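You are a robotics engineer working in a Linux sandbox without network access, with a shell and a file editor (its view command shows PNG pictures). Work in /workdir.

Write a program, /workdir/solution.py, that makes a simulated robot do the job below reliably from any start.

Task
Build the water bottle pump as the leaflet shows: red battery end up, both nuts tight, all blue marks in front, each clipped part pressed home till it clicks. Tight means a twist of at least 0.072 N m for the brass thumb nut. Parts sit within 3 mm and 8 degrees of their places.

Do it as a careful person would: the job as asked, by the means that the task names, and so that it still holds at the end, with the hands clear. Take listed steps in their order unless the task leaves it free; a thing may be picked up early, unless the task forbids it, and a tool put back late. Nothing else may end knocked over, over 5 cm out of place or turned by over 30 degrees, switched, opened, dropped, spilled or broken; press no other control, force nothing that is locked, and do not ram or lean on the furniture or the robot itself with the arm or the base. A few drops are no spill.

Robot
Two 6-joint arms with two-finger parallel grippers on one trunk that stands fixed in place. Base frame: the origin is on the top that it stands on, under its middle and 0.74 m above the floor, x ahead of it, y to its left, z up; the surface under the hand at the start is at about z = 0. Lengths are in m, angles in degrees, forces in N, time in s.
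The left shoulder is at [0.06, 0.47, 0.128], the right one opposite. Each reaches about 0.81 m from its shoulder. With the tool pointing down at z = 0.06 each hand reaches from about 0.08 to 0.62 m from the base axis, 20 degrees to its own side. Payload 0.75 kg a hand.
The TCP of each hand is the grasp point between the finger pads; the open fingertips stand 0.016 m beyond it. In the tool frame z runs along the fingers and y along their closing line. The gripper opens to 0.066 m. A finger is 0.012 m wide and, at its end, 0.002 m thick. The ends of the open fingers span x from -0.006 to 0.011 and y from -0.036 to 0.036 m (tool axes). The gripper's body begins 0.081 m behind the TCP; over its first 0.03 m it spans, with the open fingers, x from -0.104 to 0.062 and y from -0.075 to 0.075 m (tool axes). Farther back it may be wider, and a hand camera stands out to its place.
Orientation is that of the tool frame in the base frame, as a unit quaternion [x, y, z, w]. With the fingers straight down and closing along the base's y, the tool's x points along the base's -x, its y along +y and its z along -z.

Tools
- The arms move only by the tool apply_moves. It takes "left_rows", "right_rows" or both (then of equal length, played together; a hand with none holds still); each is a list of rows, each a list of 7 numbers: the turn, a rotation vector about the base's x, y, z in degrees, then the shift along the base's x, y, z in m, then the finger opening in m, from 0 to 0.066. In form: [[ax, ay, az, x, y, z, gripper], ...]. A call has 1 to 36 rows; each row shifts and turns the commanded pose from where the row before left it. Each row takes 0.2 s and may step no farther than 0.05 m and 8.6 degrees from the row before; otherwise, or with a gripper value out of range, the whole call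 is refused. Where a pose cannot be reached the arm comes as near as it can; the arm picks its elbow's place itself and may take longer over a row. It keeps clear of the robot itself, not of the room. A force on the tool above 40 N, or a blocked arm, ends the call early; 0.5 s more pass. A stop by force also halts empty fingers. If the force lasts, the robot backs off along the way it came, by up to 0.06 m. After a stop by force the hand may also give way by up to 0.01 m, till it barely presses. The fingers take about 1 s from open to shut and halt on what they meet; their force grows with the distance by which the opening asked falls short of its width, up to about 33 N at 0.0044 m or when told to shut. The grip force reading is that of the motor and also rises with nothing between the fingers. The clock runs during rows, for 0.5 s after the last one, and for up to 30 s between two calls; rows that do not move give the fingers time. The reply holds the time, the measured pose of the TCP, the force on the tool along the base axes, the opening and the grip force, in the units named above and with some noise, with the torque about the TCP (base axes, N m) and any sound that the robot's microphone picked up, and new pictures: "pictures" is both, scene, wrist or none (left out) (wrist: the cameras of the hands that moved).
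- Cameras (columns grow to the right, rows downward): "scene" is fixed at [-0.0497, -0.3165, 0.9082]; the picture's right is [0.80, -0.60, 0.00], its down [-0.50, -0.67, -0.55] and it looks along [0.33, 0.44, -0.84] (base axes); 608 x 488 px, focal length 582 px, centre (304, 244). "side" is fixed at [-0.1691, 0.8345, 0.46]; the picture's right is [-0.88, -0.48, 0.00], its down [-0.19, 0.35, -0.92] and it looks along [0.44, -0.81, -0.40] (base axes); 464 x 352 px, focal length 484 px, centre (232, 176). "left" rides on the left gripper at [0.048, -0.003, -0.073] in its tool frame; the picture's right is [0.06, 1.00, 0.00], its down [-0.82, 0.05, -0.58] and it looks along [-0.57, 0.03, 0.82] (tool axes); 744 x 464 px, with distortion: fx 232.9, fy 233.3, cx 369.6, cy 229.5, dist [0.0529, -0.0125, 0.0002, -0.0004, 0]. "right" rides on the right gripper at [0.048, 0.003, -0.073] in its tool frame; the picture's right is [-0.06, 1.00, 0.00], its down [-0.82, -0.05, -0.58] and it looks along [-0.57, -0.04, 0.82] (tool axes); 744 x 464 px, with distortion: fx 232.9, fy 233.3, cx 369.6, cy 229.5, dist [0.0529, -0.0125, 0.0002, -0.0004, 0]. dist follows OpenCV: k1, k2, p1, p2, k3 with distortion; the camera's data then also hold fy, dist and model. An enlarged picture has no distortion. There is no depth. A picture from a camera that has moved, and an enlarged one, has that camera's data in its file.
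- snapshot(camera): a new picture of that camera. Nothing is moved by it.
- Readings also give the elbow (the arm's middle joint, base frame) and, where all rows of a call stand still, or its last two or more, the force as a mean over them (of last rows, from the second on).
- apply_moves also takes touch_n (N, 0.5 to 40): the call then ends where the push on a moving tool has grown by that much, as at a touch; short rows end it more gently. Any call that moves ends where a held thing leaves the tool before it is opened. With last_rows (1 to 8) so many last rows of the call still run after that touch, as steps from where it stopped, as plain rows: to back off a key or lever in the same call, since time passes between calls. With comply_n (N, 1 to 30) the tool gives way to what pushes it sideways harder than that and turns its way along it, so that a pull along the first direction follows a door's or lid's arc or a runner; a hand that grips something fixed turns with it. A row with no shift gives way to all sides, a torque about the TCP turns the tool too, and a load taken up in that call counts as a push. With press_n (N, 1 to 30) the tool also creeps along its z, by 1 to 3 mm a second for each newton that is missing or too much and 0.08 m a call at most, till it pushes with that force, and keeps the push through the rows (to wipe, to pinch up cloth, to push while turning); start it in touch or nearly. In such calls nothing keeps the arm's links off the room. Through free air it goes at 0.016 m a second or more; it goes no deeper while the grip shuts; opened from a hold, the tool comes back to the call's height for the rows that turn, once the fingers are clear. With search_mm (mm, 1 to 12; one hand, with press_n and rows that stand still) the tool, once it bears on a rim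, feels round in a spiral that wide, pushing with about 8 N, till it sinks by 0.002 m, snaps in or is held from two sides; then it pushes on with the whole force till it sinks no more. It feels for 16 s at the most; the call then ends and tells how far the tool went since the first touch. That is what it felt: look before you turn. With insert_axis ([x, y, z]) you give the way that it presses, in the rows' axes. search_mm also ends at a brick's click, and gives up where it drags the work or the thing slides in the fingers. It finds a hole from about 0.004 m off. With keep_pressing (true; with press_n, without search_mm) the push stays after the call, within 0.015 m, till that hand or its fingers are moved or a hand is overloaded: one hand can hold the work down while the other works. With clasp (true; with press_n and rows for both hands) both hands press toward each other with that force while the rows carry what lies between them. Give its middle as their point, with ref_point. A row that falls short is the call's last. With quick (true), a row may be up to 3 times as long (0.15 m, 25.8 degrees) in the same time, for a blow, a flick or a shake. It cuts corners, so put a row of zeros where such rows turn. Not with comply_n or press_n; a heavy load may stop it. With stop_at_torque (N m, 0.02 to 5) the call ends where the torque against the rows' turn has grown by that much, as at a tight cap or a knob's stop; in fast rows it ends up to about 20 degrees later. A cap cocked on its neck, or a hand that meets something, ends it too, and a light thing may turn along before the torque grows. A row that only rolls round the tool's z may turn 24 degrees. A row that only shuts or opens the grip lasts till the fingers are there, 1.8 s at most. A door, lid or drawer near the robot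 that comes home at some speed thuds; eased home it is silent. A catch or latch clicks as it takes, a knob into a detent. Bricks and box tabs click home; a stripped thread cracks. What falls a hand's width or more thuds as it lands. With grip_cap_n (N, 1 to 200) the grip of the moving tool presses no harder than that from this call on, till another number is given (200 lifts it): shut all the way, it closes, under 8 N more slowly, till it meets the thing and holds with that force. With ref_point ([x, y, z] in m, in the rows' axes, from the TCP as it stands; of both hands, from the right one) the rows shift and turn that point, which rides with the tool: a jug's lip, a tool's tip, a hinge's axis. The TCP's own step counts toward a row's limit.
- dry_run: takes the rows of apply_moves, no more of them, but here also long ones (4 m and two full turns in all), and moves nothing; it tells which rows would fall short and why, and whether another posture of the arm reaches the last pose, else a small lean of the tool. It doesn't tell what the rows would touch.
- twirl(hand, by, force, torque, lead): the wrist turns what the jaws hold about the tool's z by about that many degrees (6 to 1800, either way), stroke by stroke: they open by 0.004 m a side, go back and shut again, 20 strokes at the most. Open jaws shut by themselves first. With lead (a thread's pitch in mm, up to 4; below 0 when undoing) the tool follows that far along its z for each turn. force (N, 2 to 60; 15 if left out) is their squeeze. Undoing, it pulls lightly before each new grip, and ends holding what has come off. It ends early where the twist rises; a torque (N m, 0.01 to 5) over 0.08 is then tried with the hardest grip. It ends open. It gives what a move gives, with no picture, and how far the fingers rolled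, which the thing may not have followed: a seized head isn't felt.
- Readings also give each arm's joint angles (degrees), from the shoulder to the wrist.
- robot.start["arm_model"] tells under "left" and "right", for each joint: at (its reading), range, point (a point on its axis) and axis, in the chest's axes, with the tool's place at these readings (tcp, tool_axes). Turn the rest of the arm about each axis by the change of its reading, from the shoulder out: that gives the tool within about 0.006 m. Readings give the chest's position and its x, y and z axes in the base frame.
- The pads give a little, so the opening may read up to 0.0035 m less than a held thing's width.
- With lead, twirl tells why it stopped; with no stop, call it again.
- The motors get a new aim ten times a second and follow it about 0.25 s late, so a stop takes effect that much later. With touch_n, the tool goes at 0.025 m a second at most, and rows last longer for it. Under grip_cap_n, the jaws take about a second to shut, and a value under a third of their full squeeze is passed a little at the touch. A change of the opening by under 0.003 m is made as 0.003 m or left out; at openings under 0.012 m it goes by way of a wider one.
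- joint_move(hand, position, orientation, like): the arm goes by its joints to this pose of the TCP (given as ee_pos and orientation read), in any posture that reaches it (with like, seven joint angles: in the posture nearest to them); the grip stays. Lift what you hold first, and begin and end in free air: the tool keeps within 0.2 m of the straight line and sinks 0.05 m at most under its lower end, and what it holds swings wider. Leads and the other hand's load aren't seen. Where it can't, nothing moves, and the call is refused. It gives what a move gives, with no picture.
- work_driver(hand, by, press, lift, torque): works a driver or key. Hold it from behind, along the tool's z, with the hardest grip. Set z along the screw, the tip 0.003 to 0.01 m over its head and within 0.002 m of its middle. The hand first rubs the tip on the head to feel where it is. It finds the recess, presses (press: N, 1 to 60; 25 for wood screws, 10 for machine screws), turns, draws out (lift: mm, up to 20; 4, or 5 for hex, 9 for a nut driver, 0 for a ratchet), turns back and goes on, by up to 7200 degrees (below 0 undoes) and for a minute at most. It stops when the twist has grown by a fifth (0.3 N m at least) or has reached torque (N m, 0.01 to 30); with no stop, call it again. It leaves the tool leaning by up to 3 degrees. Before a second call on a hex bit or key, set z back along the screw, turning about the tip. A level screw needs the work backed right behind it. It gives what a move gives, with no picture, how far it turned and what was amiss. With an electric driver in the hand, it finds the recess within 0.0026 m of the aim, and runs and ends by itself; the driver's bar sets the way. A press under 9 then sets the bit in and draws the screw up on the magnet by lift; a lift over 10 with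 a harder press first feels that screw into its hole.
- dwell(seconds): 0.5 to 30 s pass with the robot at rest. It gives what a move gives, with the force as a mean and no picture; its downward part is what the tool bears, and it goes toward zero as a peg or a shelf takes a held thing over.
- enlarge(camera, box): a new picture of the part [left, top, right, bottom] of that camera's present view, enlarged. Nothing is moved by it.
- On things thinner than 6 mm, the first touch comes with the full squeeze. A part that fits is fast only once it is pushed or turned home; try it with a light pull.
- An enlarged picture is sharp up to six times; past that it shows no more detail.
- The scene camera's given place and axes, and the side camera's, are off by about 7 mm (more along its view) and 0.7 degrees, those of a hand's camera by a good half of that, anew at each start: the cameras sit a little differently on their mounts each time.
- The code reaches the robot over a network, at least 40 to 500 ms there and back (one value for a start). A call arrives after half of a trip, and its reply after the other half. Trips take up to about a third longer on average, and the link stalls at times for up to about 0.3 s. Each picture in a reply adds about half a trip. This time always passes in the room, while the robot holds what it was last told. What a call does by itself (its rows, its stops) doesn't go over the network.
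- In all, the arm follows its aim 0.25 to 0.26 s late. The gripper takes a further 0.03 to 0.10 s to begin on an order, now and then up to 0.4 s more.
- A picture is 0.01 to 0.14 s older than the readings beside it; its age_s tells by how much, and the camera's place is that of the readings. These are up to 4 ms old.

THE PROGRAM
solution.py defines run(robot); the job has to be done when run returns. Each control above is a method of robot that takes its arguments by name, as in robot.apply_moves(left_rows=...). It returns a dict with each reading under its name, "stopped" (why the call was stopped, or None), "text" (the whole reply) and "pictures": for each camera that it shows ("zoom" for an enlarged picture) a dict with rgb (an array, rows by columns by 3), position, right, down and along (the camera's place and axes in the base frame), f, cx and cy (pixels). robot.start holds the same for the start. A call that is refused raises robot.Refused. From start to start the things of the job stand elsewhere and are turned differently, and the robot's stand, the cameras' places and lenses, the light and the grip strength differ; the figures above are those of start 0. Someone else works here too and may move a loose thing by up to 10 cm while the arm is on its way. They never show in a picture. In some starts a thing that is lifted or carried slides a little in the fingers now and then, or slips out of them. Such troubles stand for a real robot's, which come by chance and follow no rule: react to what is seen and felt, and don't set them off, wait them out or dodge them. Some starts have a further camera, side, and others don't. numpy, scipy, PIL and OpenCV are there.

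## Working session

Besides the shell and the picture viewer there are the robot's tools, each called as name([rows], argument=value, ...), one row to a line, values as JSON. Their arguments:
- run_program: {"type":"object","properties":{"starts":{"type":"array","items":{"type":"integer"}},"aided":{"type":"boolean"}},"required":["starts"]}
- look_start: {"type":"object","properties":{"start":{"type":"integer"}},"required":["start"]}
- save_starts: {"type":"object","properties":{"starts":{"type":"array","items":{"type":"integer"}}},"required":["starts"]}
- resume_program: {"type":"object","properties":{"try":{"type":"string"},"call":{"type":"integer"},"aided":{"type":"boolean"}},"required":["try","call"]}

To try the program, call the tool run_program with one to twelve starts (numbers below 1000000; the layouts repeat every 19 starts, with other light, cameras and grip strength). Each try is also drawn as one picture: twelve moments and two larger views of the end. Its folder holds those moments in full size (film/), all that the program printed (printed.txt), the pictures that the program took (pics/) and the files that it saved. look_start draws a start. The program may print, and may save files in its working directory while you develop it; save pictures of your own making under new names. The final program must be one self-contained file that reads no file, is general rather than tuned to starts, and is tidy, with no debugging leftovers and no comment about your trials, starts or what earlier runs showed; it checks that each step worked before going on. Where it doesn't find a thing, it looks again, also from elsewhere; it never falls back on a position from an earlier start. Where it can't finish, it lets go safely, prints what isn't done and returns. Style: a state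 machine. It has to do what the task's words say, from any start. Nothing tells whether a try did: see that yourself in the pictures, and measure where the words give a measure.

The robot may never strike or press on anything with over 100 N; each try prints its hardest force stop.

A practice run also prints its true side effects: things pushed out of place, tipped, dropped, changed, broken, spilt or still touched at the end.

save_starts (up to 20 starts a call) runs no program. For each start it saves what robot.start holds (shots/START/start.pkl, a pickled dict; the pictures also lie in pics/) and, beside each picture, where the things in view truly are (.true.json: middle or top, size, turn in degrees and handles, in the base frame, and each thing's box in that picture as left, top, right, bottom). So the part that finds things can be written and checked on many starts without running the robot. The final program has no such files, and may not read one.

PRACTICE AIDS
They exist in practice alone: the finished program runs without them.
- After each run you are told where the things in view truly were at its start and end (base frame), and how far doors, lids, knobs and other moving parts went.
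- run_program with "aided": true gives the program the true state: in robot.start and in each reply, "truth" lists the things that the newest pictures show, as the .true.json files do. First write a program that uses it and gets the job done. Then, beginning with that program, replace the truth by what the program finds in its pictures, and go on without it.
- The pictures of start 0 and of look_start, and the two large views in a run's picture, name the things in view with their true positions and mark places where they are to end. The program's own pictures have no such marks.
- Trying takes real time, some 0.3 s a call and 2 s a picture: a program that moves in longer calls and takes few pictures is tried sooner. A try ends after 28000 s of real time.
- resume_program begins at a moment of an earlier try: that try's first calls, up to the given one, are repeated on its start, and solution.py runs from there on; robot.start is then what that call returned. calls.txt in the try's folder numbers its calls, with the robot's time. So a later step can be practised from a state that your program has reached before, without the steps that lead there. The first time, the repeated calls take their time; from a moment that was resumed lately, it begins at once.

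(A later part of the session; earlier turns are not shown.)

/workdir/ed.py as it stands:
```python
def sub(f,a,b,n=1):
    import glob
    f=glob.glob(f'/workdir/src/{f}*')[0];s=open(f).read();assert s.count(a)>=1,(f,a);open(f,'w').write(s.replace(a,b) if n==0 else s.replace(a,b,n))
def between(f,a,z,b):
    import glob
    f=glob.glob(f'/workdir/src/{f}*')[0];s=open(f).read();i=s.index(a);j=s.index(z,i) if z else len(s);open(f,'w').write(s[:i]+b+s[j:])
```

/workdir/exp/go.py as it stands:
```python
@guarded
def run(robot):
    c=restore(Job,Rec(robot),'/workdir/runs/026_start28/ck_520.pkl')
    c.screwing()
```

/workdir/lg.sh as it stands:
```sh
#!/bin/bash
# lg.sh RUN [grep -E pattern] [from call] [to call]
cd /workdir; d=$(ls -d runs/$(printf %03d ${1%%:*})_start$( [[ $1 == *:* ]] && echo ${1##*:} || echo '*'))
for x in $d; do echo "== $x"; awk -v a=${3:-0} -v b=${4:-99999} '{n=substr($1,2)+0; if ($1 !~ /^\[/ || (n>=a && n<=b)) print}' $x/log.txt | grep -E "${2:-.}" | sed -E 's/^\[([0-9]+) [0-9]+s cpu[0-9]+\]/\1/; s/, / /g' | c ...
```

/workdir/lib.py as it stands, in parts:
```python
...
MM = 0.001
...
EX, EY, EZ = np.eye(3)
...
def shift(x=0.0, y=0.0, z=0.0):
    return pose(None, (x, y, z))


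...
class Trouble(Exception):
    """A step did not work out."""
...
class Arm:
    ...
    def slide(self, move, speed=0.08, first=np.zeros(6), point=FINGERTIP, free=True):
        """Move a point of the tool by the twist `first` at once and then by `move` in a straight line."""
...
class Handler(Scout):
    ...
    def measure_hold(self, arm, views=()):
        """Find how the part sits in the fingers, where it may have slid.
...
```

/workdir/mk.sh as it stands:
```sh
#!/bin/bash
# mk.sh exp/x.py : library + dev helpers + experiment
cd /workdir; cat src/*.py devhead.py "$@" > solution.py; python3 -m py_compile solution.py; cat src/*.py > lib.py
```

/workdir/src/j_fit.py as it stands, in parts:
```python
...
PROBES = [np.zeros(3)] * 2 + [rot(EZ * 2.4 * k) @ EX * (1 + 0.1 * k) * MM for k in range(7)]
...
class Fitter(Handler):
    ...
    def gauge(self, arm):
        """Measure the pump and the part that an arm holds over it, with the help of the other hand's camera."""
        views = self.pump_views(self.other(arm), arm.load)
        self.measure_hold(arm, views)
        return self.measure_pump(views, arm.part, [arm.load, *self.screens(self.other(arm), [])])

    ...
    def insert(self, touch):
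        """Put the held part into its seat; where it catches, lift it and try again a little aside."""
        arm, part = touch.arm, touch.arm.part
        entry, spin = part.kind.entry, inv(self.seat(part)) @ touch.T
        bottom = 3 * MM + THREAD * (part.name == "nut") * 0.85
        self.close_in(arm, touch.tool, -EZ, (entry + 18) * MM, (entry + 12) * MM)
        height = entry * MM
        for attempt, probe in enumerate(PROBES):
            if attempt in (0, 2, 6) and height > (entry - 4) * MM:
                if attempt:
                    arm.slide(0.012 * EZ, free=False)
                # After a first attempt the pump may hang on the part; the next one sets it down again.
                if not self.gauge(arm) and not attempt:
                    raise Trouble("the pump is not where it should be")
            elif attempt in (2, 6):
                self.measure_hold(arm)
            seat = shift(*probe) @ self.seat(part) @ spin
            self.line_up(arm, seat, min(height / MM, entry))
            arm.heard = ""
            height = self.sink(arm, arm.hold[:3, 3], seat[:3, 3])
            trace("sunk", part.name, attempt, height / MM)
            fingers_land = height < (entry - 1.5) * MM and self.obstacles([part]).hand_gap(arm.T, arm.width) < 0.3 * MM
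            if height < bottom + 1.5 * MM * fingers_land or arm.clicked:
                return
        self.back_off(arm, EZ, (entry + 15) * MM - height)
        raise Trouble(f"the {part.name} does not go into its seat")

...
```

```bash
cd /workdir && export OMP_NUM_THREADS=1 OPENBLAS_NUM_THREADS=1 && (J=2 python3 t11.py shell 95 0.1 > v/t11_shell.txt 2>&1 &) ; cat go.sh; ./go.sh 33:56 649 "c.work(c.locating)"
```

```text
#!/bin/bash
# go.sh RUN CALL 'python statement' [exp files]
cd /workdir; d=$(python3 -c "from dev import rundir;print(rundir('$1'))")
cat > exp/go.py <<EOF
@guarded
def run(robot):
    c=restore(${CLS:-Job},Rec(robot),'$d/ck_$2.pkl')
    $3
EOF
shift 3; ./mk.sh "$@" exp/go.py; echo $d; date
/workdir/runs/033_start56
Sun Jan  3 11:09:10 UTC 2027
```

resume_program(try="033_start56", call=649)

```text
start 56: the program ran to its end; ended at 1892 s after 366 calls; force stops 0; side effects: none; picture: runs/034_start56/film.png
truly, at the start (base frame, m): red valve middle [0.264, 0.114, 0.017], turned -128.0 degrees; blue battery middle [0.31, 0.135, 0.042], turned -90.0 degrees; white spacer middle [0.31, 0.2, 0.043], turned -90.0 degrees; white spacer middle [0.31, 0.26, 0.043], turned -90.0 degrees; green circuit board middle [0.395, 0.2, 0.027], turned -90.0 degrees; blue lamp ring middle [0.316, -0.284, 0.01], turned 106.0 degrees; pump head middle [0.284, 0.051, 0.02], turned 11.0 degrees; pump motor middle [0.195, 0.182, 0.021], turned 28.0 degrees; brass thumb nut middle [0.24, -0.065, 0.014], turned -90.0 degrees; brass thumb nut middle [0.24, -0.12, 0.014], turned -90.0 degrees; black pump shell middle [0.458, -0.015, 0.038], turned 96.0 degrees; grey pump lid middle [0.332, -0.149, 0.022], turned -55.0 degrees; silver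 key middle [0.204, -0.176, 0.017], turned -95.0 degrees; steel spout middle [0.439, -0.129, 0.016], turned -114.0 degrees; pump base middle [0.345, 0.035, 0.067], turned -90.0 degrees; pump parts board middle [0.325, 0.035, 0.026], turned -90.0 degrees
truly, at the end (base frame, m): red valve middle [0.346, 0.046, 0.057], turned -36.0 degrees; blue battery middle [0.345, 0.02, 0.082], turned -63.0 degrees; white spacer middle [0.345, 0.001, 0.082], turned -44.0 degrees; white spacer middle [0.346, 0.069, 0.082], turned 46.0 degrees; green circuit board middle [0.345, 0.034, 0.121], turned -91.0 degrees; blue lamp ring middle [0.344, 0.02, 0.153], turned -101.0 degrees; pump head middle [0.345, 0.046, 0.066], turned -60.0 degrees; pump motor middle [0.345, 0.046, 0.092], turned -105.0 degrees; brass thumb nut middle [0.346, 0.069, 0.123], turned -2.0 degrees; brass thumb nut middle [0.345, 0.001, 0.123], turned 90.0 degrees; black pump shell middle [0.345, 0.035, 0.09], turned -93.0 degrees; grey pump lid middle [0.345, 0.035, 0.145], turned -92.0 degrees; silver key middle [0.345, 0.019, 0.16], turned 88.0 degrees; steel spout middle [0.346, 0.094, 0.177], turned -90.0 degrees; tea towel middle [0.291, 0.482, 0.02], its own corners [[0.404, 0.407, 0.029], [0.404, 0.556, 0.005], [0.19, 0.556, 0.005], [0.182, 0.411, 0.024]], 25% lying open; white towel tub middle [0.293, 0.48, 0.025], turned -90.0 degrees
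```

```bash
cd /workdir && export OMP_NUM_THREADS=1 OPENBLAS_NUM_THREADS=1; python3 sm.py 34; W=200 ./lg.sh 34:56 "plan|TROUBLE|mark" 649 800; cat v/t11_shell.txt; pgrep -fa t11.py | head -2
```

```text
== 56 (L18) calls 1014 snaps 4 at None: 767 sunk shell #1 0.982; 965 sunk ring #3 0.816 
== runs/034_start56
659 mark 0.0 0.463
659 mark 0.0 0.463
662 mark 0.0 -0.216
662 mark 0.0 -0.216
664 mark 0.0 0.477
664 mark 0.0 0.477
667 mark 0.0 0.074
667 mark 0.076 0.074
669 mark 0.0 0.522
669 mark 0.0 0.522
671 mark 0.0 -0.207
671 mark 0.0 -0.207
671 plan shell 1.804 r(15,3 t40@145 x@-35 p140 c0.0 o7.0) r(29,3 t40@100 x@-80 p140 c0.0 o7.0) l(25,3 t15@10 x@-170 p15 c0.0 o4.5) l(35,4 t15@-91 x@89 p15 c0.0 o3.0)
681 plan shell 1.543 held r(26,-8 t39@22 x@-156 p141 c0 o7.0) l(25,-3 t15@-70 x@110 p15 c0.0 o4.5) l(35,4 t15@-91 x@89 p15 c0.0 o3.0)
700 mark 0.0 0.412
700 mark 0.0 0.412
702 mark 0.0 0.5
702 mark 0.997 0.5
702 plan shell 3.349 r(25,-3 t30@-71 x@109 p150 c0.0 o4.5) r(30,8 t60@90 x@90 p150 c0.0 o4.5) l(30,16 t60@-90 x@-90 p30 c0.0 o4.5) l(35,5 t30@-91 x@89 p30 c0.0 o3.0)
715 plan shell 2.925 held r(30,8 t60@91 x@90 p150 c0 o4.5) l(30,16 t60@-90 x@-90 p30 c0.0 o4.5) l(35,5 t30@-91 x@89 p30 c0.0 o3.0)
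733 plan shell 0.634 held l(35,5 t30@-90 x@89 p30 c0 o3.0)
796 plan lid 0.512 r(35,-15 t15@126 x@126 p15 c0.0 o4.5) r(35,4 t15@89 x@89 p15 c0.0 o3.0)
ok 23 4 [45. -0.] -8 sh113/0 sh41/-25 4 19
ok 35 16 [46.  9.] -38 sh17/-6 sh41/-21 4 7
ok 45 7 [45.  4.] 176 sh65/0 sh29/12 4 8
ok 92 16 [45.  8.] -21 sh53/0 sh17/0 4 9
ok 93 17 [46. -0.] -177 close sh101/-71 sh29/0 4 19
dead 0 shoves [68 22  5] cpu [ 2.  7. 19.]
```

```bash
cd /workdir && export OMP_NUM_THREADS=1 OPENBLAS_NUM_THREADS=1 && cp -r src src_ctx10a && ./go.sh 33:47 462 "arm=c.holder;seat=c.seat(c.part);seat=shift(*PROBES[2])@seat@turn(EZ,twist_between(seat,arm.load.T)[2]/DEG);c.line_up(arm,seat,7);trace('H',c.sink(arm,arm.hold[:3,3],seat[:3,3])/MM);c.parts=c.parts[:8]+[p for p in c.parts[8:] if not setattr(p,'fitted',False)];Job.going_on=lambda s:None;c.work(c.releasing)"
```

```text
/workdir/runs/033_start47
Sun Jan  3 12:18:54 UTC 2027
```

resume_program(try="033_start47", call=462)

```text
start 47: the program ran to its end; ended at 1034 s after 58 calls; force stops 0; side effects: none; picture: runs/035_start47/film.png
truly, at the start (base frame, m): red valve middle [0.177, 0.25, 0.008], turned -149.0 degrees; blue battery middle [0.321, 0.109, 0.042], turned 141.0 degrees; white spacer middle [0.31, 0.2, 0.043], turned -90.0 degrees; white spacer middle [0.31, 0.26, 0.043], turned -90.0 degrees; green circuit board middle [0.395, 0.2, 0.027], turned -90.0 degrees; blue lamp ring middle [0.331, -0.219, 0.013], turned -88.0 degrees; pump head middle [0.261, 0.005, 0.02], turned 124.0 degrees; pump motor middle [0.364, 0.132, 0.021], turned 130.0 degrees; brass thumb nut middle [0.24, -0.065, 0.014], turned -90.0 degrees; brass thumb nut middle [0.25, -0.166, 0.014], turned -104.0 degrees; black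 pump shell middle [0.446, -0.096, 0.038], turned -176.0 degrees; grey pump lid middle [0.329, -0.1, 0.022], turned -94.0 degrees; silver key middle [0.315, -0.297, 0.008], turned 66.0 degrees; steel spout middle [0.481, -0.177, 0.011], turned 131.0 degrees; pump base middle [0.345, 0.035, 0.067], turned -90.0 degrees; pump parts board middle [0.325, 0.035, 0.026], turned -90.0 degrees
truly, at the end (base frame, m): red valve middle [0.346, 0.046, 0.057], turned 117.0 degrees; blue battery middle [0.345, 0.02, 0.082], turned 95.0 degrees; white spacer middle [0.346, 0.069, 0.082], turned -141.0 degrees; white spacer middle [0.344, 0.001, 0.083], turned 111.0 degrees; green circuit board middle [0.344, 0.035, 0.121], turned -92.0 degrees; blue lamp ring middle [0.331, -0.219, 0.013], turned -88.0 degrees; pump head middle [0.346, 0.046, 0.066], turned 19.0 degrees; pump motor middle [0.346, 0.046, 0.092], turned 85.0 degrees; brass thumb nut middle [0.346, 0.069, 0.123], turned -71.0 degrees; brass thumb nut middle [0.25, -0.166, 0.014], turned -104.0 degrees; black pump shell middle [0.446, -0.096, 0.038], turned -176.0 degrees; grey pump lid middle [0.329, -0.1, 0.022], turned -94.0 degrees; silver key middle [0.315, -0.297, 0.008], turned 66.0 degrees; steel spout middle [0.481, -0.177, 0.011], turned 131.0 degrees; pump base middle [0.345, 0.035, 0.067], turned -92.0 degrees; pump parts board middle [0.325, 0.035, 0.026], turned -90.0 degrees
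Not finished (None). Not fitted: nut, nut, shell, lid, spout, ring, key
```

```bash
cd /workdir && export OMP_NUM_THREADS=1 OPENBLAS_NUM_THREADS=1 && W=150 ./lg.sh 35:47 "sink|H |stroke|RESULT|pump|TROUBLE"; ./go.sh 33:50 606 "c.part.strokes+=1;Job.going_on=lambda s:None;c.work(c.recovering)"
```

```text
== runs/035_start47
466   sink 4.0 [0.52 1.15 12.66] [3.5 -2.0 5.4] 
467   sink 6.5 [1.44 2.02 11.85] [1.7 1.2 9.2] 
467 H 11.853
474 pump 0.586 618 [0.03 0.01 -0.66 0.26 0.46 -0.16] [0.0 0.0 0.56 0.15 -0.61 0.14]
474 RESULT nut 0.424 [-1.21 1.01 -0.0 -0.52 0.11 4.37]
483   stroke 168.084 [0.48 -0.22 -2.15] [3.7 -4.7 3.3] [0.07 0.0 0.08] 12.5 
487   stroke 167.538 [0.3 0.22 -1.55] [3.2 -2.6 1.4] [0.18 0.03 0.05] 13.5 
491   stroke 167.786 [0.81 0.04 -1.44] [3.2 -5.1 3.6] [0.02 -0.02 0.06] 12.5 
495   stroke 167.645 [0.48 -0.03 0.16] [0.0 -1.3 2.4] [-0.04 -0.1 0.08] 13.5 
499   stroke 167.443 [0.81 0.12 -0.03] [1.6 -2.7 0.1] [0.01 -0.05 0.07] 12.5 
503   stroke 167.822 [1.02 0.16 0.56] [1.6 -2.0 4.5] [0.03 0.04 0.04] 13.5 
518   stroke -0.829 [0.09 1.41 0.53] [-0.8 0.7 3.4] [-0.01 0.0 0.26] 12.5 
/workdir/runs/033_start50
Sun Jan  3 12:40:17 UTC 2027
```

resume_program(try="033_start50", call=606)

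```text
start 50: the program ran to its end; ended at 1221 s after 51 calls; force stops 0; side effects: none; picture: runs/036_start50/film.png
truly, at the start (base frame, m): red valve middle [0.278, 0.197, 0.017], turned -72.0 degrees; blue battery middle [0.31, 0.135, 0.042], turned -90.0 degrees; white spacer middle [0.31, 0.2, 0.043], turned -90.0 degrees; white spacer middle [0.31, 0.26, 0.043], turned -90.0 degrees; green circuit board middle [0.395, 0.2, 0.027], turned -90.0 degrees; blue lamp ring middle [0.118, -0.203, 0.004], turned -168.0 degrees; pump head middle [0.163, 0.354, 0.013], turned -127.0 degrees; pump motor middle [0.208, 0.133, 0.021], turned -57.0 degrees; brass thumb nut middle [0.24, -0.065, 0.014], turned -90.0 degrees; brass thumb nut middle [0.24, -0.12, 0.014], turned -90.0 degrees; black pump shell middle [0.433, -0.13, 0.038], turned -178.0 degrees; grey pump lid middle [0.32, -0.1, 0.022], turned -90.0 degrees; silver key middle [0.321, -0.291, 0.008], turned -176.0 degrees; steel spout middle [0.385, -0.215, 0.016], turned -171.0 degrees; pump base middle [0.345, 0.035, 0.067], turned -90.0 degrees; pump parts board middle [0.325, 0.035, 0.026], turned -90.0 degrees
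truly, at the end (base frame, m): red valve middle [0.346, 0.045, 0.057], turned 4.0 degrees; blue battery middle [0.345, 0.019, 0.082], turned -65.0 degrees; white spacer middle [0.346, 0.068, 0.083], turned 39.0 degrees; white spacer middle [0.344, 0.0, 0.083], turned 113.0 degrees; green circuit board middle [0.345, 0.034, 0.122], turned -92.0 degrees; blue lamp ring middle [0.118, -0.203, 0.004], turned -168.0 degrees; pump head middle [0.345, 0.046, 0.066], turned -61.0 degrees; pump motor middle [0.346, 0.046, 0.092], turned 78.0 degrees; brass thumb nut middle [0.344, 0.001, 0.123], turned -118.0 degrees; brass thumb nut middle [0.346, 0.069, 0.123], turned 91.0 degrees; black pump shell middle [0.433, -0.13, 0.038], turned -178.0 degrees; grey pump lid middle [0.32, -0.1, 0.022], turned -90.0 degrees; silver key middle [0.321, -0.291, 0.008], turned -176.0 degrees; steel spout middle [0.385, -0.215, 0.016], turned -171.0 degrees; pump base middle [0.345, 0.035, 0.068], turned -92.0 degrees; pump parts board middle [0.325, 0.035, 0.026], turned -90.0 degrees
Not finished (None). Not fitted: nut, shell, lid, spout, ring, key
```

```bash
cd /workdir && export OMP_NUM_THREADS=1 OPENBLAS_NUM_THREADS=1 && python3 - <<'EOF'
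from ed import *
between('j_','        height = entry * MM\n','            seat = shift(*probe)','''        height, pump_is_there = entry * MM, True
        for attempt, probe in enumerate(PROBES):
            if attempt in (2, 6) and height < (entry - 4) * MM:
                self.measure_hold(arm)
            elif attempt in (2, 6):
                arm.slide(0.012 * EZ, free=False)
                pump_is_there = self.gauge(arm)
''')
sub('j_','''(entry + 12) * MM)
''','''(entry + 12) * MM)
        if not self.gauge(arm):
            raise Trouble("the pump is not where it should be")
''')
sub('j_','''        height, pump_is_there = entry * MM, True''','''        height, pump_hangs_on = entry * MM, False''')
sub('j_','''pump_is_there = self.gauge(arm)''','''pump_hangs_on = not self.gauge(arm)''')
sub('j_','''fingers_land or arm.clicked:''','''fingers_land or arm.clicked or pump_hangs_on:''')
EOF
sed -n '/def insert/,/def press/p' src/j_fit.py; ./mk.sh exp/all.py
```

```text
    def insert(self, touch):
        """Put the held part into its seat; where it catches, lift it and try again a little aside."""
        arm, part = touch.arm, touch.arm.part
        entry, spin = part.kind.entry, inv(self.seat(part)) @ touch.T
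        bottom = 3 * MM + THREAD * (part.name == "nut") * 0.85
        self.close_in(arm, touch.tool, -EZ, (entry + 18) * MM, (entry + 12) * MM)
        if not self.gauge(arm):
            raise Trouble("the pump is not where it should be")
        height, pump_hangs_on = entry * MM, False
        for attempt, probe in enumerate(PROBES):
            if attempt in (2, 6) and height < (entry - 4) * MM:
                self.measure_hold(arm)
            elif attempt in (2, 6):
                arm.slide(0.012 * EZ, free=False)
                pump_hangs_on = not self.gauge(arm)
            seat = shift(*probe) @ self.seat(part) @ spin
            self.line_up(arm, seat, min(height / MM, entry))
            arm.heard = ""
            height = self.sink(arm, arm.hold[:3, 3], seat[:3, 3])
            trace("sunk", part.name, attempt, height / MM)
            fingers_land = height < (entry - 1.5) * MM and self.obstacles([part]).hand_gap(arm.T, arm.width) < 0.3 * MM
            if height < bottom + 1.5 * MM * fingers_land or arm.clicked or pump_hangs_on:
                return
        self.back_off(arm, EZ, (entry + 15) * MM - height)
        raise Trouble(f"the {part.name} does not go into its seat")

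    def press(self, arm, T, forces):
```

run_program(starts=[51,52,53,55,61,65,66,68,69,73,75,82])

```text
start 51: the program ran to its end; ended at 1739 s after 960 calls; force stops 0; side effects: none; picture: runs/037_start51/film.png
truly, at the start (base frame, m): red valve middle [0.253, 0.326, 0.017], turned -168.0 degrees; blue battery middle [0.291, 0.198, 0.042], turned 102.0 degrees; white spacer middle [0.31, 0.25, 0.043], turned -90.0 degrees; white spacer middle [0.31, 0.31, 0.043], turned -90.0 degrees; green circuit board middle [0.395, 0.25, 0.027], turned -90.0 degrees; blue lamp ring middle [0.349, -0.128, 0.013], turned -88.0 degrees; pump head middle [0.386, 0.337, 0.02], turned 35.0 degrees; pump motor middle [0.366, 0.175, 0.021], turned 150.0 degrees; brass thumb nut middle [0.269, -0.031, 0.014], turned 159.0 degrees; brass thumb nut middle [0.251, -0.122, 0.014], turned -123.0 degrees; black pump shell middle [0.436, -0.029, 0.038], turned -178.0 degrees; grey pump lid middle [0.32, -0.05, 0.022], turned -90.0 degrees; silver key middle [0.196, -0.155, 0.017], turned -171.0 degrees; steel spout middle [0.395, -0.165, 0.038], turned -90.0 degrees; tea towel middle [0.291, 0.532, 0.02], its own corners [[0.404, 0.457, 0.029], [0.404, 0.606, 0.005], [0.19, 0.606, 0.005], [0.182, 0.461, 0.024]], 25% lying open; white towel tub middle [0.293, 0.53, 0.025], turned -90.0 degrees
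truly, at the end (base frame, m): red valve middle [0.345, 0.096, 0.057], turned 56.0 degrees; blue battery middle [0.345, 0.069, 0.082], turned -127.0 degrees; white spacer middle [0.345, 0.051, 0.082], turned 39.0 degrees; white spacer middle [0.345, 0.119, 0.082], turned 31.0 degrees; green circuit board middle [0.345, 0.084, 0.121], turned -91.0 degrees; blue lamp ring middle [0.345, 0.069, 0.153], turned 14.0 degrees; pump head middle [0.345, 0.096, 0.066], turned 154.0 degrees; pump motor middle [0.345, 0.096, 0.092], turned 71.0 degrees; brass thumb nut middle [0.345, 0.119, 0.123], turned 49.0 degrees; brass thumb nut middle [0.345, 0.051, 0.123], turned 54.0 degrees; black pump shell middle [0.345, 0.085, 0.09], turned -92.0 degrees; grey pump lid middle [0.345, 0.085, 0.145], turned -92.0 degrees; silver key middle [0.345, 0.069, 0.16], turned 171.0 degrees; steel spout middle [0.347, 0.144, 0.177], turned -91.0 degrees; tea towel middle [0.291, 0.532, 0.02], its own corners [[0.404, 0.457, 0.029], [0.404, 0.606, 0.005], [0.19, 0.606, 0.005], [0.182, 0.461, 0.024]], 25% lying open; white towel tub middle [0.293, 0.53, 0.025], turned -90.0 degrees

start 52: the program ran to its end; ended at 1769 s after 977 calls; force stops 0; side effects: none; picture: runs/037_start52/film.png
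truly, at the start (base frame, m): red valve middle [0.25, 0.023, 0.017], turned -121.0 degrees; blue battery middle [0.31, 0.185, 0.042], turned -90.0 degrees; white spacer middle [0.31, 0.25, 0.043], turned -90.0 degrees; white spacer middle [0.31, 0.31, 0.043], turned -90.0 degrees; green circuit board middle [0.395, 0.25, 0.027], turned -90.0 degrees; blue lamp ring middle [0.271, -0.158, 0.013], turned -169.0 degrees; pump head middle [0.254, 0.287, 0.02], turned 23.0 degrees; pump motor middle [0.274, 0.091, 0.021], turned -155.0 degrees; brass thumb nut middle [0.24, -0.015, 0.014], turned -90.0 degrees; brass thumb nut middle [0.246, -0.109, 0.014], turned 174.0 degrees; black pump shell middle [0.414, -0.025, 0.038], turned 82.0 degrees; grey pump lid middle [0.32, -0.05, 0.022], turned -90.0 degrees; silver key middle [0.14, -0.152, 0.008], turned -67.0 degrees; steel spout middle [0.439, -0.14, 0.014], turned 134.0 degrees; pump base middle [0.345, 0.085, 0.067], turned -90.0 degrees; pump parts board middle [0.325, 0.085, 0.026], turned -90.0 degrees
truly, at the end (base frame, m): red valve middle [0.346, 0.095, 0.057], turned -13.0 degrees; blue battery middle [0.345, 0.069, 0.082], turned -137.0 degrees; white spacer middle [0.346, 0.118, 0.082], turned -134.0 degrees; white spacer middle [0.345, 0.05, 0.082], turned -147.0 degrees; green circuit board middle [0.345, 0.084, 0.121], turned -92.0 degrees; blue lamp ring middle [0.345, 0.069, 0.153], turned 39.0 degrees; pump head middle [0.346, 0.096, 0.066], turned 173.0 degrees; pump motor middle [0.346, 0.096, 0.092], turned 82.0 degrees; brass thumb nut middle [0.345, 0.051, 0.123], turned 0.0 degrees; brass thumb nut middle [0.346, 0.119, 0.123], turned 57.0 degrees; black pump shell middle [0.345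, 0.085, 0.09], turned -91.0 degrees; grey pump lid middle [0.345, 0.085, 0.145], turned -91.0 degrees; silver key middle [0.345, 0.069, 0.16], turned -66.0 degrees; steel spout middle [0.346, 0.143, 0.177], turned -90.0 degrees; tea towel middle [0.291, 0.532, 0.02], its own corners [[0.404, 0.457, 0.029], [0.404, 0.606, 0.005], [0.19, 0.606, 0.005], [0.182, 0.461, 0.024]], 25% lying open; white towel tub middle [0.293, 0.53, 0.025], turned -90.0 degrees

start 53: the program ran to its end; ended at 977 s after 496 calls; force stops 0; side effects: none; picture: runs/037_start53/film.png
truly, at the start (base frame, m): red valve middle [0.294, 0.128, 0.017], turned -22.0 degrees; blue battery middle [0.31, 0.185, 0.042], turned -90.0 degrees; white spacer middle [0.31, 0.25, 0.043], turned -90.0 degrees; white spacer middle [0.31, 0.31, 0.043], turned -90.0 degrees; green circuit board middle [0.395, 0.25, 0.027], turned -90.0 degrees; blue lamp ring middle [0.344, -0.238, 0.009], turned 163.0 degrees; pump head middle [0.177, 0.267, 0.015], turned -84.0 degrees; pump motor middle [0.202, 0.203, 0.021], turned 27.0 degrees; brass thumb nut middle [0.256, -0.041, 0.014], turned -76.0 degrees; brass thumb nut middle [0.247, -0.082, 0.014], turned -60.0 degrees; black pump shell middle [0.381, -0.158, 0.056], turned 177.0 degrees; grey pump lid middle [0.169, -0.069, 0.018], turned 88.0 degrees; silver key middle [0.256, -0.166, 0.016], turned -174.0 degrees; steel spout middle [0.416, 0.094, 0.016], turned 120.0 degrees; pump base middle [0.345, 0.085, 0.067], turned -90.0 degrees; pump parts board middle [0.325, 0.085, 0.026], turned -90.0 degrees
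truly, at the end (base frame, m): red valve middle [0.346, 0.096, 0.057], turned -95.0 degrees; blue battery middle [0.345, 0.069, 0.082], turned -141.0 degrees; white spacer middle [0.345, 0.119, 0.083], turned -137.0 degrees; white spacer middle [0.346, 0.051, 0.083], turned -151.0 degrees; green circuit board middle [0.345, 0.085, 0.122], turned -90.0 degrees; blue lamp ring middle [0.344, -0.239, 0.009], turned 163.0 degrees; pump head middle [0.345, 0.096, 0.066], turned 10.0 degrees; pump motor middle [0.345, 0.096, 0.092], turned 114.0 degrees; brass thumb nut middle [0.256, -0.041, 0.014], turned -76.0 degrees; brass thumb nut middle [0.247, -0.082, 0.014], turned -60.0 degrees; black pump shell middle [0.381, -0.158, 0.056], turned 177.0 degrees; grey pump lid middle [0.169, -0.069, 0.018], turned 88.0 degrees; silver key middle [0.256, -0.167, 0.016], turned -174.0 degrees; steel spout middle [0.415, 0.093, 0.015], turned 120.0 degrees; tea towel middle [0.291, 0.532, 0.02], its own corners [[0.404, 0.457, 0.029], [0.404, 0.606, 0.005], [0.19, 0.606, 0.005], [0.182, 0.461, 0.024]], 25% lying open; white towel tub middle [0.293, 0.53, 0.025], turned -90.0 degrees
Not finished (the left hand has met something). Not fitted: nut, nut, shell, lid, spout, ring, key

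start 55: the program ran to its end; ended at 1645 s after 907 calls; force stops 0; side effects: none; picture: runs/037_start55/film.png
truly, at the start (base frame, m): red valve middle [0.446, 0.244, 0.017], turned -175.0 degrees; blue battery middle [0.298, 0.159, 0.042], turned -98.0 degrees; white spacer middle [0.31, 0.2, 0.043], turned -90.0 degrees; white spacer middle [0.31, 0.26, 0.043], turned -90.0 degrees; green circuit board middle [0.395, 0.2, 0.027], turned -90.0 degrees; blue lamp ring middle [0.352, -0.251, 0.013], turned 2.0 degrees; pump head middle [0.364, 0.333, 0.02], turned 56.0 degrees; pump motor middle [0.248, 0.32, 0.021], turned 52.0 degrees; brass thumb nut middle [0.24, -0.065, 0.014], turned -90.0 degrees; brass thumb nut middle [0.24, -0.12, 0.014], turned -90.0 degrees; black pump shell middle [0.448, 0.023, 0.038], turned -126.0 degrees; grey pump lid middle [0.319, -0.087, 0.022], turned 31.0 degrees; silver key middle [0.314, -0.191, 0.017], turned 33.0 degrees; steel spout middle [0.435, -0.09, 0.016], turned -152.0 degrees; pump base middle [0.345, 0.035, 0.067], turned -90.0 degrees; pump parts board middle [0.325, 0.035, 0.026], turned -90.0 degrees
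truly, at the end (base frame, m): red valve middle [0.346, 0.045, 0.057], turned 94.0 degrees; blue battery middle [0.345, 0.019, 0.082], turned -115.0 degrees; white spacer middle [0.346, 0.001, 0.082], turned -28.0 degrees; white spacer middle [0.346, 0.068, 0.082], turned 26.0 degrees; green circuit board middle [0.345, 0.034, 0.121], turned -90.0 degrees; blue lamp ring middle [0.346, 0.018, 0.153], turned -55.0 degrees; pump head middle [0.346, 0.046, 0.066], turned -28.0 degrees; pump motor middle [0.346, 0.046, 0.092], turned 88.0 degrees; brass thumb nut middle [0.346, 0.069, 0.123], turned -105.0 degrees; brass thumb nut middle [0.345, 0.001, 0.123], turned -153.0 degrees; black pump shell middle [0.346, 0.035, 0.09], turned -93.0 degrees; grey pump lid middle [0.346, 0.035, 0.145], turned -92.0 degrees; silver key middle [0.345, 0.019, 0.16], turned -177.0 degrees; steel spout middle [0.348, 0.094, 0.177], turned -93.0 degrees; tea towel middle [0.291, 0.482, 0.02], its own corners [[0.404, 0.407, 0.029], [0.404, 0.556, 0.005], [0.19, 0.556, 0.005], [0.182, 0.411, 0.024]], 25% lying open; white towel tub middle [0.293, 0.48, 0.025], turned -90.0 degrees

start 61: the program ran to its end; ended at 1765 s after 972 calls; force stops 0; side effects: none; picture: runs/037_start61/film.png
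truly, at the start (base frame, m): red valve middle [0.255, 0.166, 0.017], turned -104.0 degrees; blue battery middle [0.3, 0.105, 0.042], turned 1.0 degrees; white spacer middle [0.31, 0.2, 0.043], turned -90.0 degrees; white spacer middle [0.31, 0.26, 0.043], turned -90.0 degrees; green circuit board middle [0.395, 0.2, 0.027], turned -90.0 degrees; blue lamp ring middle [0.346, -0.314, 0.004], turned 107.0 degrees; pump head middle [0.256, 0.098, 0.02], turned -8.0 degrees; pump motor middle [0.236, 0.004, 0.021], turned 103.0 degrees; brass thumb nut middle [0.24, -0.065, 0.014], turned -90.0 degrees; brass thumb nut middle [0.243, -0.146, 0.014], turned 136.0 degrees; black pump shell middle [0.435, 0.079, 0.038], turned 84.0 degrees; grey pump lid middle [0.32, -0.1, 0.022], turned -90.0 degrees; silver key middle [0.289, -0.191, 0.017], turned -52.0 degrees; steel spout middle [0.464, -0.089, 0.014], turned -129.0 degrees; pump base middle [0.345, 0.035, 0.067], turned -90.0 degrees; pump parts board middle [0.325, 0.035, 0.026], turned -90.0 degrees
truly, at the end (base frame, m): red valve middle [0.346, 0.045, 0.057], turned -132.0 degrees; blue battery middle [0.345, 0.019, 0.082], turned -86.0 degrees; white spacer middle [0.346, 0.069, 0.082], turned -126.0 degrees; white spacer middle [0.346, 0.001, 0.082], turned -40.0 degrees; green circuit board middle [0.346, 0.035, 0.121], turned -91.0 degrees; blue lamp ring middle [0.345, 0.019, 0.153], turned -45.0 degrees; pump head middle [0.346, 0.046, 0.066], turned -96.0 degrees; pump motor middle [0.346, 0.046, 0.092], turned 83.0 degrees; brass thumb nut middle [0.346, 0.001, 0.123], turned 101.0 degrees; brass thumb nut middle [0.346, 0.069, 0.123], turned -56.0 degrees; black pump shell middle [0.346,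 0.035, 0.09], turned -91.0 degrees; grey pump lid middle [0.346, 0.035, 0.145], turned -91.0 degrees; silver key middle [0.345, 0.019, 0.16], turned -127.0 degrees; steel spout middle [0.346, 0.094, 0.177], turned -90.0 degrees; tea towel middle [0.291, 0.482, 0.02], its own corners [[0.404, 0.407, 0.029], [0.404, 0.556, 0.005], [0.19, 0.556, 0.005], [0.182, 0.411, 0.024]], 25% lying open; white towel tub middle [0.293, 0.48, 0.025], turned -90.0 degrees

start 65: the program ran to its end; ended at 2100 s after 1185 calls; force stops 0; side effects: none; picture: runs/037_start65/film.png
truly, at the start (base frame, m): red valve middle [0.338, 0.347, 0.017], turned 169.0 degrees; blue battery middle [0.31, 0.185, 0.042], turned -90.0 degrees; white spacer middle [0.31, 0.25, 0.043], turned -90.0 degrees; white spacer middle [0.31, 0.31, 0.043], turned -90.0 degrees; green circuit board middle [0.395, 0.25, 0.027], turned -90.0 degrees; blue lamp ring middle [0.329, -0.284, 0.004], turned -116.0 degrees; pump head middle [0.212, 0.357, 0.02], turned -80.0 degrees; pump motor middle [0.263, 0.163, 0.021], turned 134.0 degrees; brass thumb nut middle [0.24, -0.015, 0.014], turned -90.0 degrees; brass thumb nut middle [0.229, -0.092, 0.014], turned -170.0 degrees; black pump shell middle [0.442, 0.078, 0.038], turned 85.0 degrees; grey pump lid middle [0.32, -0.05, 0.022], turned -90.0 degrees; silver key middle [0.199, -0.136, 0.017], turned 47.0 degrees; steel spout middle [0.442, -0.095, 0.016], turned -150.0 degrees; tea towel middle [0.291, 0.532, 0.02], its own corners [[0.404, 0.457, 0.029], [0.404, 0.606, 0.005], [0.19, 0.606, 0.005], [0.182, 0.461, 0.024]], 25% lying open; white towel tub middle [0.293, 0.53, 0.025], turned -90.0 degrees
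truly, at the end (base frame, m): red valve middle [0.345, 0.095, 0.058], turned 52.0 degrees; blue battery middle [0.345, 0.069, 0.082], turned -135.0 degrees; white spacer middle [0.345, 0.118, 0.082], turned 41.0 degrees; white spacer middle [0.346, 0.05, 0.082], turned -141.0 degrees; green circuit board middle [0.345, 0.084, 0.121], turned -90.0 degrees; blue lamp ring middle [0.345, 0.068, 0.153], turned -159.0 degrees; pump head middle [0.345, 0.095, 0.066], turned 46.0 degrees; pump motor middle [0.345, 0.095, 0.092], turned 81.0 degrees; brass thumb nut middle [0.345, 0.118, 0.123], turned -48.0 degrees; black pump shell middle [0.345, 0.084, 0.09], turned -90.0 degrees; grey pump lid middle [0.345, 0.084, 0.145], turned -90.0 degrees; silver key middle [0.345, 0.068, 0.16], turned 172.0 degrees; steel spout middle [0.345, 0.143, 0.177], turned -89.0 degrees; tea towel middle [0.291, 0.532, 0.02], its own corners [[0.404, 0.457, 0.029], [0.404, 0.606, 0.005], [0.19, 0.606, 0.005], [0.182, 0.461, 0.024]], 25% lying open; white towel tub middle [0.293, 0.53, 0.025], turned -90.0 degrees; green staff t-shirt middle [0.588, 0.398, 0.048], its own corners (two of the hem, then the upper outer ends) [[0.682, 0.406, 0.008], [0.578, 0.378, 0.006], [0.668, 0.527, 0.016], [0.657, 0.338, 0.005]], the middle of its top edge [0.477, 0.43, 0.008], 12% lying open

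start 66: the program ran to its end; ended at 2383 s after 1048 calls; force stops 0; side effects: none; picture: runs/037_start66/film.png
truly, at the start (base frame, m): red valve middle [0.177, 0.25, 0.008], turned -149.0 degrees; blue battery middle [0.321, 0.109, 0.042], turned 141.0 degrees; white spacer middle [0.31, 0.2, 0.043], turned -90.0 degrees; white spacer middle [0.31, 0.26, 0.043], turned -90.0 degrees; green circuit board middle [0.395, 0.2, 0.027], turned -90.0 degrees; blue lamp ring middle [0.331, -0.219, 0.013], turned -88.0 degrees; pump head middle [0.261, 0.005, 0.02], turned 124.0 degrees; pump motor middle [0.364, 0.132, 0.021], turned 130.0 degrees; brass thumb nut middle [0.24, -0.065, 0.014], turned -90.0 degrees; brass thumb nut middle [0.25, -0.166, 0.014], turned -104.0 degrees; black pump shell middle [0.446, -0.096, 0.038], turned -176.0 degrees; grey pump lid middle [0.329, -0.1, 0.022], turned -94.0 degrees; silver key middle [0.315, -0.297, 0.008], turned 66.0 degrees; steel spout middle [0.481, -0.177, 0.011], turned 131.0 degrees; pump base middle [0.345, 0.035, 0.067], turned -90.0 degrees; pump parts board middle [0.325, 0.035, 0.026], turned -90.0 degrees
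truly, at the end (base frame, m): red valve middle [0.345, 0.046, 0.057], turned 119.0 degrees; blue battery middle [0.345, 0.02, 0.082], turned -65.0 degrees; white spacer middle [0.345, 0.07, 0.082], turned 47.0 degrees; white spacer middle [0.344, 0.002, 0.082], turned 113.0 degrees; green circuit board middle [0.344, 0.035, 0.121], turned -91.0 degrees; blue lamp ring middle [0.331, -0.219, 0.013], turned -88.0 degrees; pump head middle [0.345, 0.047, 0.066], turned 53.0 degrees; pump motor middle [0.345, 0.047, 0.092], turned 112.0 degrees; brass thumb nut middle [0.346, 0.069, 0.123], turned -42.0 degrees; brass thumb nut middle [0.344, 0.002, 0.123], turned -45.0 degrees; black pump shell middle [0.345, 0.036, 0.09], turned -91.0 degrees; grey pump lid middle [0.345, 0.036, 0.145], turned -91.0 degrees; silver key middle [0.315, -0.297, 0.008], turned 66.0 degrees; steel spout middle [0.483, -0.175, 0.014], turned 133.0 degrees; tea towel middle [0.291, 0.482, 0.02], its own corners [[0.404, 0.407, 0.029], [0.404, 0.556, 0.005], [0.19, 0.556, 0.005], [0.182, 0.411, 0.024]], 25% lying open; white towel tub middle [0.293, 0.48, 0.025], turned -90.0 degrees
Not finished (the spout was not where it was expected). Not fitted: spout, ring, key

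start 68: the program ran to its end; ended at 1869 s after 1040 calls; force stops 0; side effects: none; picture: runs/037_start68/film.png
truly, at the start (base frame, m): red valve middle [0.272, 0.296, 0.017], turned 65.0 degrees; blue battery middle [0.31, 0.185, 0.042], turned -90.0 degrees; white spacer middle [0.31, 0.25, 0.043], turned -90.0 degrees; white spacer middle [0.31, 0.31, 0.043], turned -90.0 degrees; green circuit board middle [0.395, 0.25, 0.027], turned -90.0 degrees; blue lamp ring middle [0.28, -0.158, 0.013], turned -55.0 degrees; pump head middle [0.481, 0.248, 0.013], turned 90.0 degrees; pump motor middle [0.406, 0.359, 0.021], turned -65.0 degrees; brass thumb nut middle [0.24, -0.015, 0.014], turned -90.0 degrees; brass thumb nut middle [0.225, -0.123, 0.014], turned 25.0 degrees; black pump shell middle [0.458, 0.132, 0.038], turned -118.0 degrees; grey pump lid middle [0.124, -0.117, 0.013], turned 133.0 degrees; silver key middle [0.306, -0.243, 0.008], turned 65.0 degrees; steel spout middle [0.428, -0.185, 0.015], turned 40.0 degrees; pump base middle [0.345, 0.085, 0.067], turned -90.0 degrees; pump parts board middle [0.325, 0.085, 0.026], turned -90.0 degrees
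truly, at the end (base frame, m): red valve middle [0.346, 0.096, 0.057], turned 142.0 degrees; blue battery middle [0.345, 0.07, 0.082], turned -134.0 degrees; white spacer middle [0.345, 0.052, 0.082], turned -136.0 degrees; white spacer middle [0.345, 0.12, 0.082], turned -157.0 degrees; green circuit board middle [0.345, 0.085, 0.121], turned -90.0 degrees; blue lamp ring middle [0.345, 0.07, 0.153], turned 123.0 degrees; pump head middle [0.345, 0.097, 0.066], turned 168.0 degrees; pump motor middle [0.345, 0.097, 0.092], turned 59.0 degrees; brass thumb nut middle [0.345, 0.12, 0.123], turned -13.0 degrees; black pump shell middle [0.345, 0.086, 0.09], turned -92.0 degrees; grey pump lid middle [0.345, 0.086, 0.145], turned -92.0 degrees; silver key middle [0.345, 0.07, 0.16], turned 68.0 degrees; steel spout middle [0.348, 0.144, 0.177], turned -93.0 degrees; tea towel middle [0.291, 0.532, 0.02], its own corners [[0.404, 0.457, 0.029], [0.404, 0.606, 0.005], [0.19, 0.606, 0.005], [0.182, 0.461, 0.024]], 25% lying open; white towel tub middle [0.293, 0.53, 0.025], turned -90.0 degrees; teal vegetable brush middle [0.287, 0.736, 0.012], turned -178.0 degrees

start 69: the program ran to its end; ended at 2281 s after 1063 calls; force stops 0; side effects: none; picture: runs/037_start69/film.png
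truly, at the start (base frame, m): red valve middle [0.278, 0.197, 0.017], turned -72.0 degrees; blue battery middle [0.31, 0.135, 0.042], turned -90.0 degrees; white spacer middle [0.31, 0.2, 0.043], turned -90.0 degrees; white spacer middle [0.31, 0.26, 0.043], turned -90.0 degrees; green circuit board middle [0.395, 0.2, 0.027], turned -90.0 degrees; blue lamp ring middle [0.118, -0.203, 0.004], turned -168.0 degrees; pump head middle [0.163, 0.354, 0.013], turned -127.0 degrees; pump motor middle [0.208, 0.133, 0.021], turned -57.0 degrees; brass thumb nut middle [0.24, -0.065, 0.014], turned -90.0 degrees; brass thumb nut middle [0.24, -0.12, 0.014], turned -90.0 degrees; black pump shell middle [0.433, -0.13, 0.038], turned -178.0 degrees; grey pump lid middle [0.32, -0.1, 0.022], turned -90.0 degrees; silver key middle [0.321, -0.291, 0.008], turned -176.0 degrees; steel spout middle [0.385, -0.215, 0.016], turned -171.0 degrees; pump base middle [0.345, 0.035, 0.067], turned -90.0 degrees; green staff t-shirt middle [0.588, 0.348, 0.048], its own corners (two of the hem, then the upper outer ends) [[0.682, 0.356, 0.008], [0.578, 0.329, 0.006], [0.668, 0.477, 0.016], [0.657, 0.288, 0.005]], the middle of its top edge [0.477, 0.38, 0.008], 12% lying open
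truly, at the end (base frame, m): blue battery middle [0.346, 0.02, 0.082], turned -56.0 degrees; white spacer middle [0.345, 0.001, 0.082], turned -40.0 degrees; green circuit board middle [0.345, 0.035, 0.121], turned -90.0 degrees; blue lamp ring middle [0.346, 0.019, 0.153], turned 31.0 degrees; pump motor middle [0.345, 0.046, 0.092], turned 80.0 degrees; black pump shell middle [0.345, 0.035, 0.09], turned -90.0 degrees; grey pump lid middle [0.345, 0.035, 0.145], turned -89.0 degrees; silver key middle [0.346, 0.019, 0.16], turned -55.0 degrees; steel spout middle [0.344, 0.094, 0.177], turned -88.0 degrees; tea towel middle [0.291, 0.482, 0.02], its own corners [[0.404, 0.407, 0.029], [0.404, 0.556, 0.005], [0.19, 0.556, 0.005], [0.182, 0.411, 0.024]], 25% lying open; white towel tub middle [0.293, 0.48, 0.025], turned -90.0 degrees; teal vegetable brush middle [0.287, 0.686, 0.012], turned -178.0 degrees; teal vegetable brush middle [0.287, 0.768, 0.012], turned 176.0 degrees; green staff t-shirt middle [0.588, 0.348, 0.048], its own corners (two of the hem, then the upper outer ends) [[0.682, 0.356, 0.008], [0.578, 0.329, 0.006], [0.668, 0.477, 0.016], [0.657, 0.288, 0.005]], the middle of its top edge [0.477, 0.38, 0.008], 12% lying open; grey laundry tub middle [0.58, 0.37, 0.043], turned -90.0 degrees; red basting brush middle [0.19, 0.776, 0.006], turned 86.0 degrees

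start 73: the program ran to its end; ended at 2100 s after 1119 calls; force stops 0; side effects: none; picture: runs/037_start73/film.png
truly, at the start (base frame, m): red valve middle [0.362, 0.17, 0.017], turned -103.0 degrees; blue battery middle [0.291, 0.173, 0.042], turned 65.0 degrees; white spacer middle [0.31, 0.25, 0.043], turned -90.0 degrees; white spacer middle [0.31, 0.31, 0.043], turned -90.0 degrees; green circuit board middle [0.395, 0.25, 0.027], turned -90.0 degrees; blue lamp ring middle [0.35, -0.227, 0.012], turned -68.0 degrees; pump head middle [0.14, 0.346, 0.011], turned -77.0 degrees; pump motor middle [0.271, 0.116, 0.021], turned 1.0 degrees; brass thumb nut middle [0.264, -0.018, 0.014], turned 3.0 degrees; brass thumb nut middle [0.26, -0.098, 0.014], turned 44.0 degrees; black pump shell middle [0.444, 0.083, 0.038], turned 77.0 degrees; grey pump lid middle [0.32, -0.05, 0.022], turned -90.0 degrees; silver key middle [0.265, -0.136, 0.017], turned -27.0 degrees; steel spout middle [0.469, -0.097, 0.011], turned -99.0 degrees; tea towel middle [0.291, 0.532, 0.02], its own corners [[0.404, 0.457, 0.029], [0.404, 0.606, 0.005], [0.19, 0.606, 0.005], [0.182, 0.461, 0.024]], 25% lying open; white towel tub middle [0.293, 0.53, 0.025], turned -90.0 degrees
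truly, at the end (base frame, m): red valve middle [0.345, 0.095, 0.057], turned 139.0 degrees; blue battery middle [0.345, 0.069, 0.082], turned -161.0 degrees; white spacer middle [0.346, 0.118, 0.082], turned 46.0 degrees; white spacer middle [0.345, 0.05, 0.082], turned -162.0 degrees; green circuit board middle [0.345, 0.084, 0.121], turned -91.0 degrees; blue lamp ring middle [0.345, 0.069, 0.153], turned 63.0 degrees; pump head middle [0.345, 0.096, 0.066], turned -92.0 degrees; pump motor middle [0.345, 0.096, 0.092], turned 89.0 degrees; brass thumb nut middle [0.345, 0.119, 0.123], turned 42.0 degrees; brass thumb nut middle [0.346, 0.051, 0.123], turned -84.0 degrees; black pump shell middle [0.345, 0.085, 0.09], turned -92.0 degrees; grey pump lid middle [0.345, 0.085, 0.145], turned -91.0 degrees; silver key middle [0.345, 0.069, 0.16], turned 42.0 degrees; steel spout middle [0.347, 0.144, 0.177], turned -91.0 degrees; tea towel middle [0.291, 0.532, 0.02], its own corners [[0.404, 0.457, 0.029], [0.404, 0.606, 0.005], [0.19, 0.606, 0.005], [0.182, 0.461, 0.024]], 25% lying open; white towel tub middle [0.293, 0.53, 0.025], turned -90.0 degrees

start 75: the program ran to its end; ended at 1744 s after 943 calls; force stops 0; side effects: none; picture: runs/037_start75/film.png
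truly, at the start (base frame, m): red valve middle [0.264, 0.114, 0.017], turned -128.0 degrees; blue battery middle [0.31, 0.135, 0.042], turned -90.0 degrees; white spacer middle [0.31, 0.2, 0.043], turned -90.0 degrees; white spacer middle [0.31, 0.26, 0.043], turned -90.0 degrees; green circuit board middle [0.395, 0.2, 0.027], turned -90.0 degrees; blue lamp ring middle [0.316, -0.284, 0.01], turned 106.0 degrees; pump head middle [0.284, 0.051, 0.02], turned 11.0 degrees; pump motor middle [0.195, 0.182, 0.021], turned 28.0 degrees; brass thumb nut middle [0.24, -0.065, 0.014], turned -90.0 degrees; brass thumb nut middle [0.24, -0.12, 0.014], turned -90.0 degrees; black pump shell middle [0.458, -0.015, 0.038], turned 96.0 degrees; grey pump lid middle [0.332, -0.149, 0.022], turned -55.0 degrees; silver key middle [0.204, -0.176, 0.017], turned -95.0 degrees; steel spout middle [0.439, -0.129, 0.016], turned -114.0 degrees; pump base middle [0.345, 0.035, 0.067], turned -90.0 degrees; pump parts board middle [0.325, 0.035, 0.026], turned -90.0 degrees
truly, at the end (base frame, m): red valve middle [0.345, 0.045, 0.058], turned -38.0 degrees; blue battery middle [0.345, 0.019, 0.082], turned -73.0 degrees; white spacer middle [0.344, 0.001, 0.082], turned 129.0 degrees; white spacer middle [0.346, 0.068, 0.082], turned 48.0 degrees; green circuit board middle [0.345, 0.034, 0.121], turned -91.0 degrees; blue lamp ring middle [0.345, 0.02, 0.153], turned -83.0 degrees; pump head middle [0.345, 0.046, 0.066], turned -65.0 degrees; pump motor middle [0.345, 0.046, 0.092], turned -98.0 degrees; brass thumb nut middle [0.345, 0.001, 0.123], turned 178.0 degrees; brass thumb nut middle [0.345, 0.069, 0.123], turned -113.0 degrees; black pump shell middle [0.345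, 0.035, 0.09], turned -91.0 degrees; grey pump lid middle [0.345, 0.035, 0.145], turned -90.0 degrees; silver key middle [0.345, 0.019, 0.16], turned 7.0 degrees; steel spout middle [0.347, 0.094, 0.177], turned -94.0 degrees; tea towel middle [0.291, 0.482, 0.02], its own corners [[0.404, 0.407, 0.029], [0.404, 0.556, 0.005], [0.19, 0.556, 0.005], [0.182, 0.411, 0.024]], 25% lying open; white towel tub middle [0.293, 0.48, 0.025], turned -90.0 degrees

start 82: the program ran to its end; ended at 1812 s after 977 calls; force stops 0; side effects: none; picture: runs/037_start82/film.png
truly, at the start (base frame, m): red valve middle [0.202, 0.203, 0.017], turned 159.0 degrees; blue battery middle [0.334, 0.154, 0.042], turned 174.0 degrees; white spacer middle [0.31, 0.2, 0.043], turned -90.0 degrees; white spacer middle [0.31, 0.26, 0.043], turned -90.0 degrees; green circuit board middle [0.395, 0.2, 0.027], turned -90.0 degrees; blue lamp ring middle [0.185, -0.221, 0.011], turned 117.0 degrees; pump head middle [0.148, 0.351, 0.011], turned 178.0 degrees; pump motor middle [0.246, 0.0, 0.021], turned 163.0 degrees; brass thumb nut middle [0.247, -0.109, 0.014], turned 171.0 degrees; brass thumb nut middle [0.259, -0.173, 0.014], turned -152.0 degrees; black pump shell middle [0.448, -0.11, 0.038], turned 12.0 degrees; grey pump lid middle [0.32, -0.1, 0.022], turned -90.0 degrees; silver key middle [0.315, -0.269, 0.017], turned 114.0 degrees; steel spout middle [0.393, -0.203, 0.016], turned -166.0 degrees; pump base middle [0.345, 0.035, 0.067], turned -90.0 degrees; pump parts board middle [0.325, 0.035, 0.026], turned -90.0 degrees
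truly, at the end (base frame, m): red valve middle [0.345, 0.047, 0.057], turned 125.0 degrees; blue battery middle [0.345, 0.02, 0.082], turned 70.0 degrees; white spacer middle [0.346, 0.069, 0.082], turned 38.0 degrees; white spacer middle [0.345, 0.001, 0.082], turned 112.0 degrees; green circuit board middle [0.345, 0.034, 0.121], turned -91.0 degrees; blue lamp ring middle [0.345, 0.019, 0.153], turned -32.0 degrees; pump head middle [0.345, 0.046, 0.066], turned 4.0 degrees; pump motor middle [0.345, 0.046, 0.092], turned 82.0 degrees; brass thumb nut middle [0.345, 0.001, 0.123], turned -151.0 degrees; brass thumb nut middle [0.346, 0.069, 0.123], turned 6.0 degrees; black pump shell middle [0.345, 0.035, 0.09], turned -93.0 degrees; grey pump lid middle [0.345, 0.035, 0.145], turned -93.0 degrees; silver key middle [0.344, 0.019, 0.16], turned 43.0 degrees; steel spout middle [0.347, 0.094, 0.177], turned -92.0 degrees; tea towel middle [0.291, 0.482, 0.02], its own corners [[0.404, 0.407, 0.029], [0.404, 0.556, 0.005], [0.19, 0.556, 0.005], [0.182, 0.411, 0.024]], 25% lying open; white towel tub middle [0.293, 0.48, 0.025], turned -90.0 degrees
```

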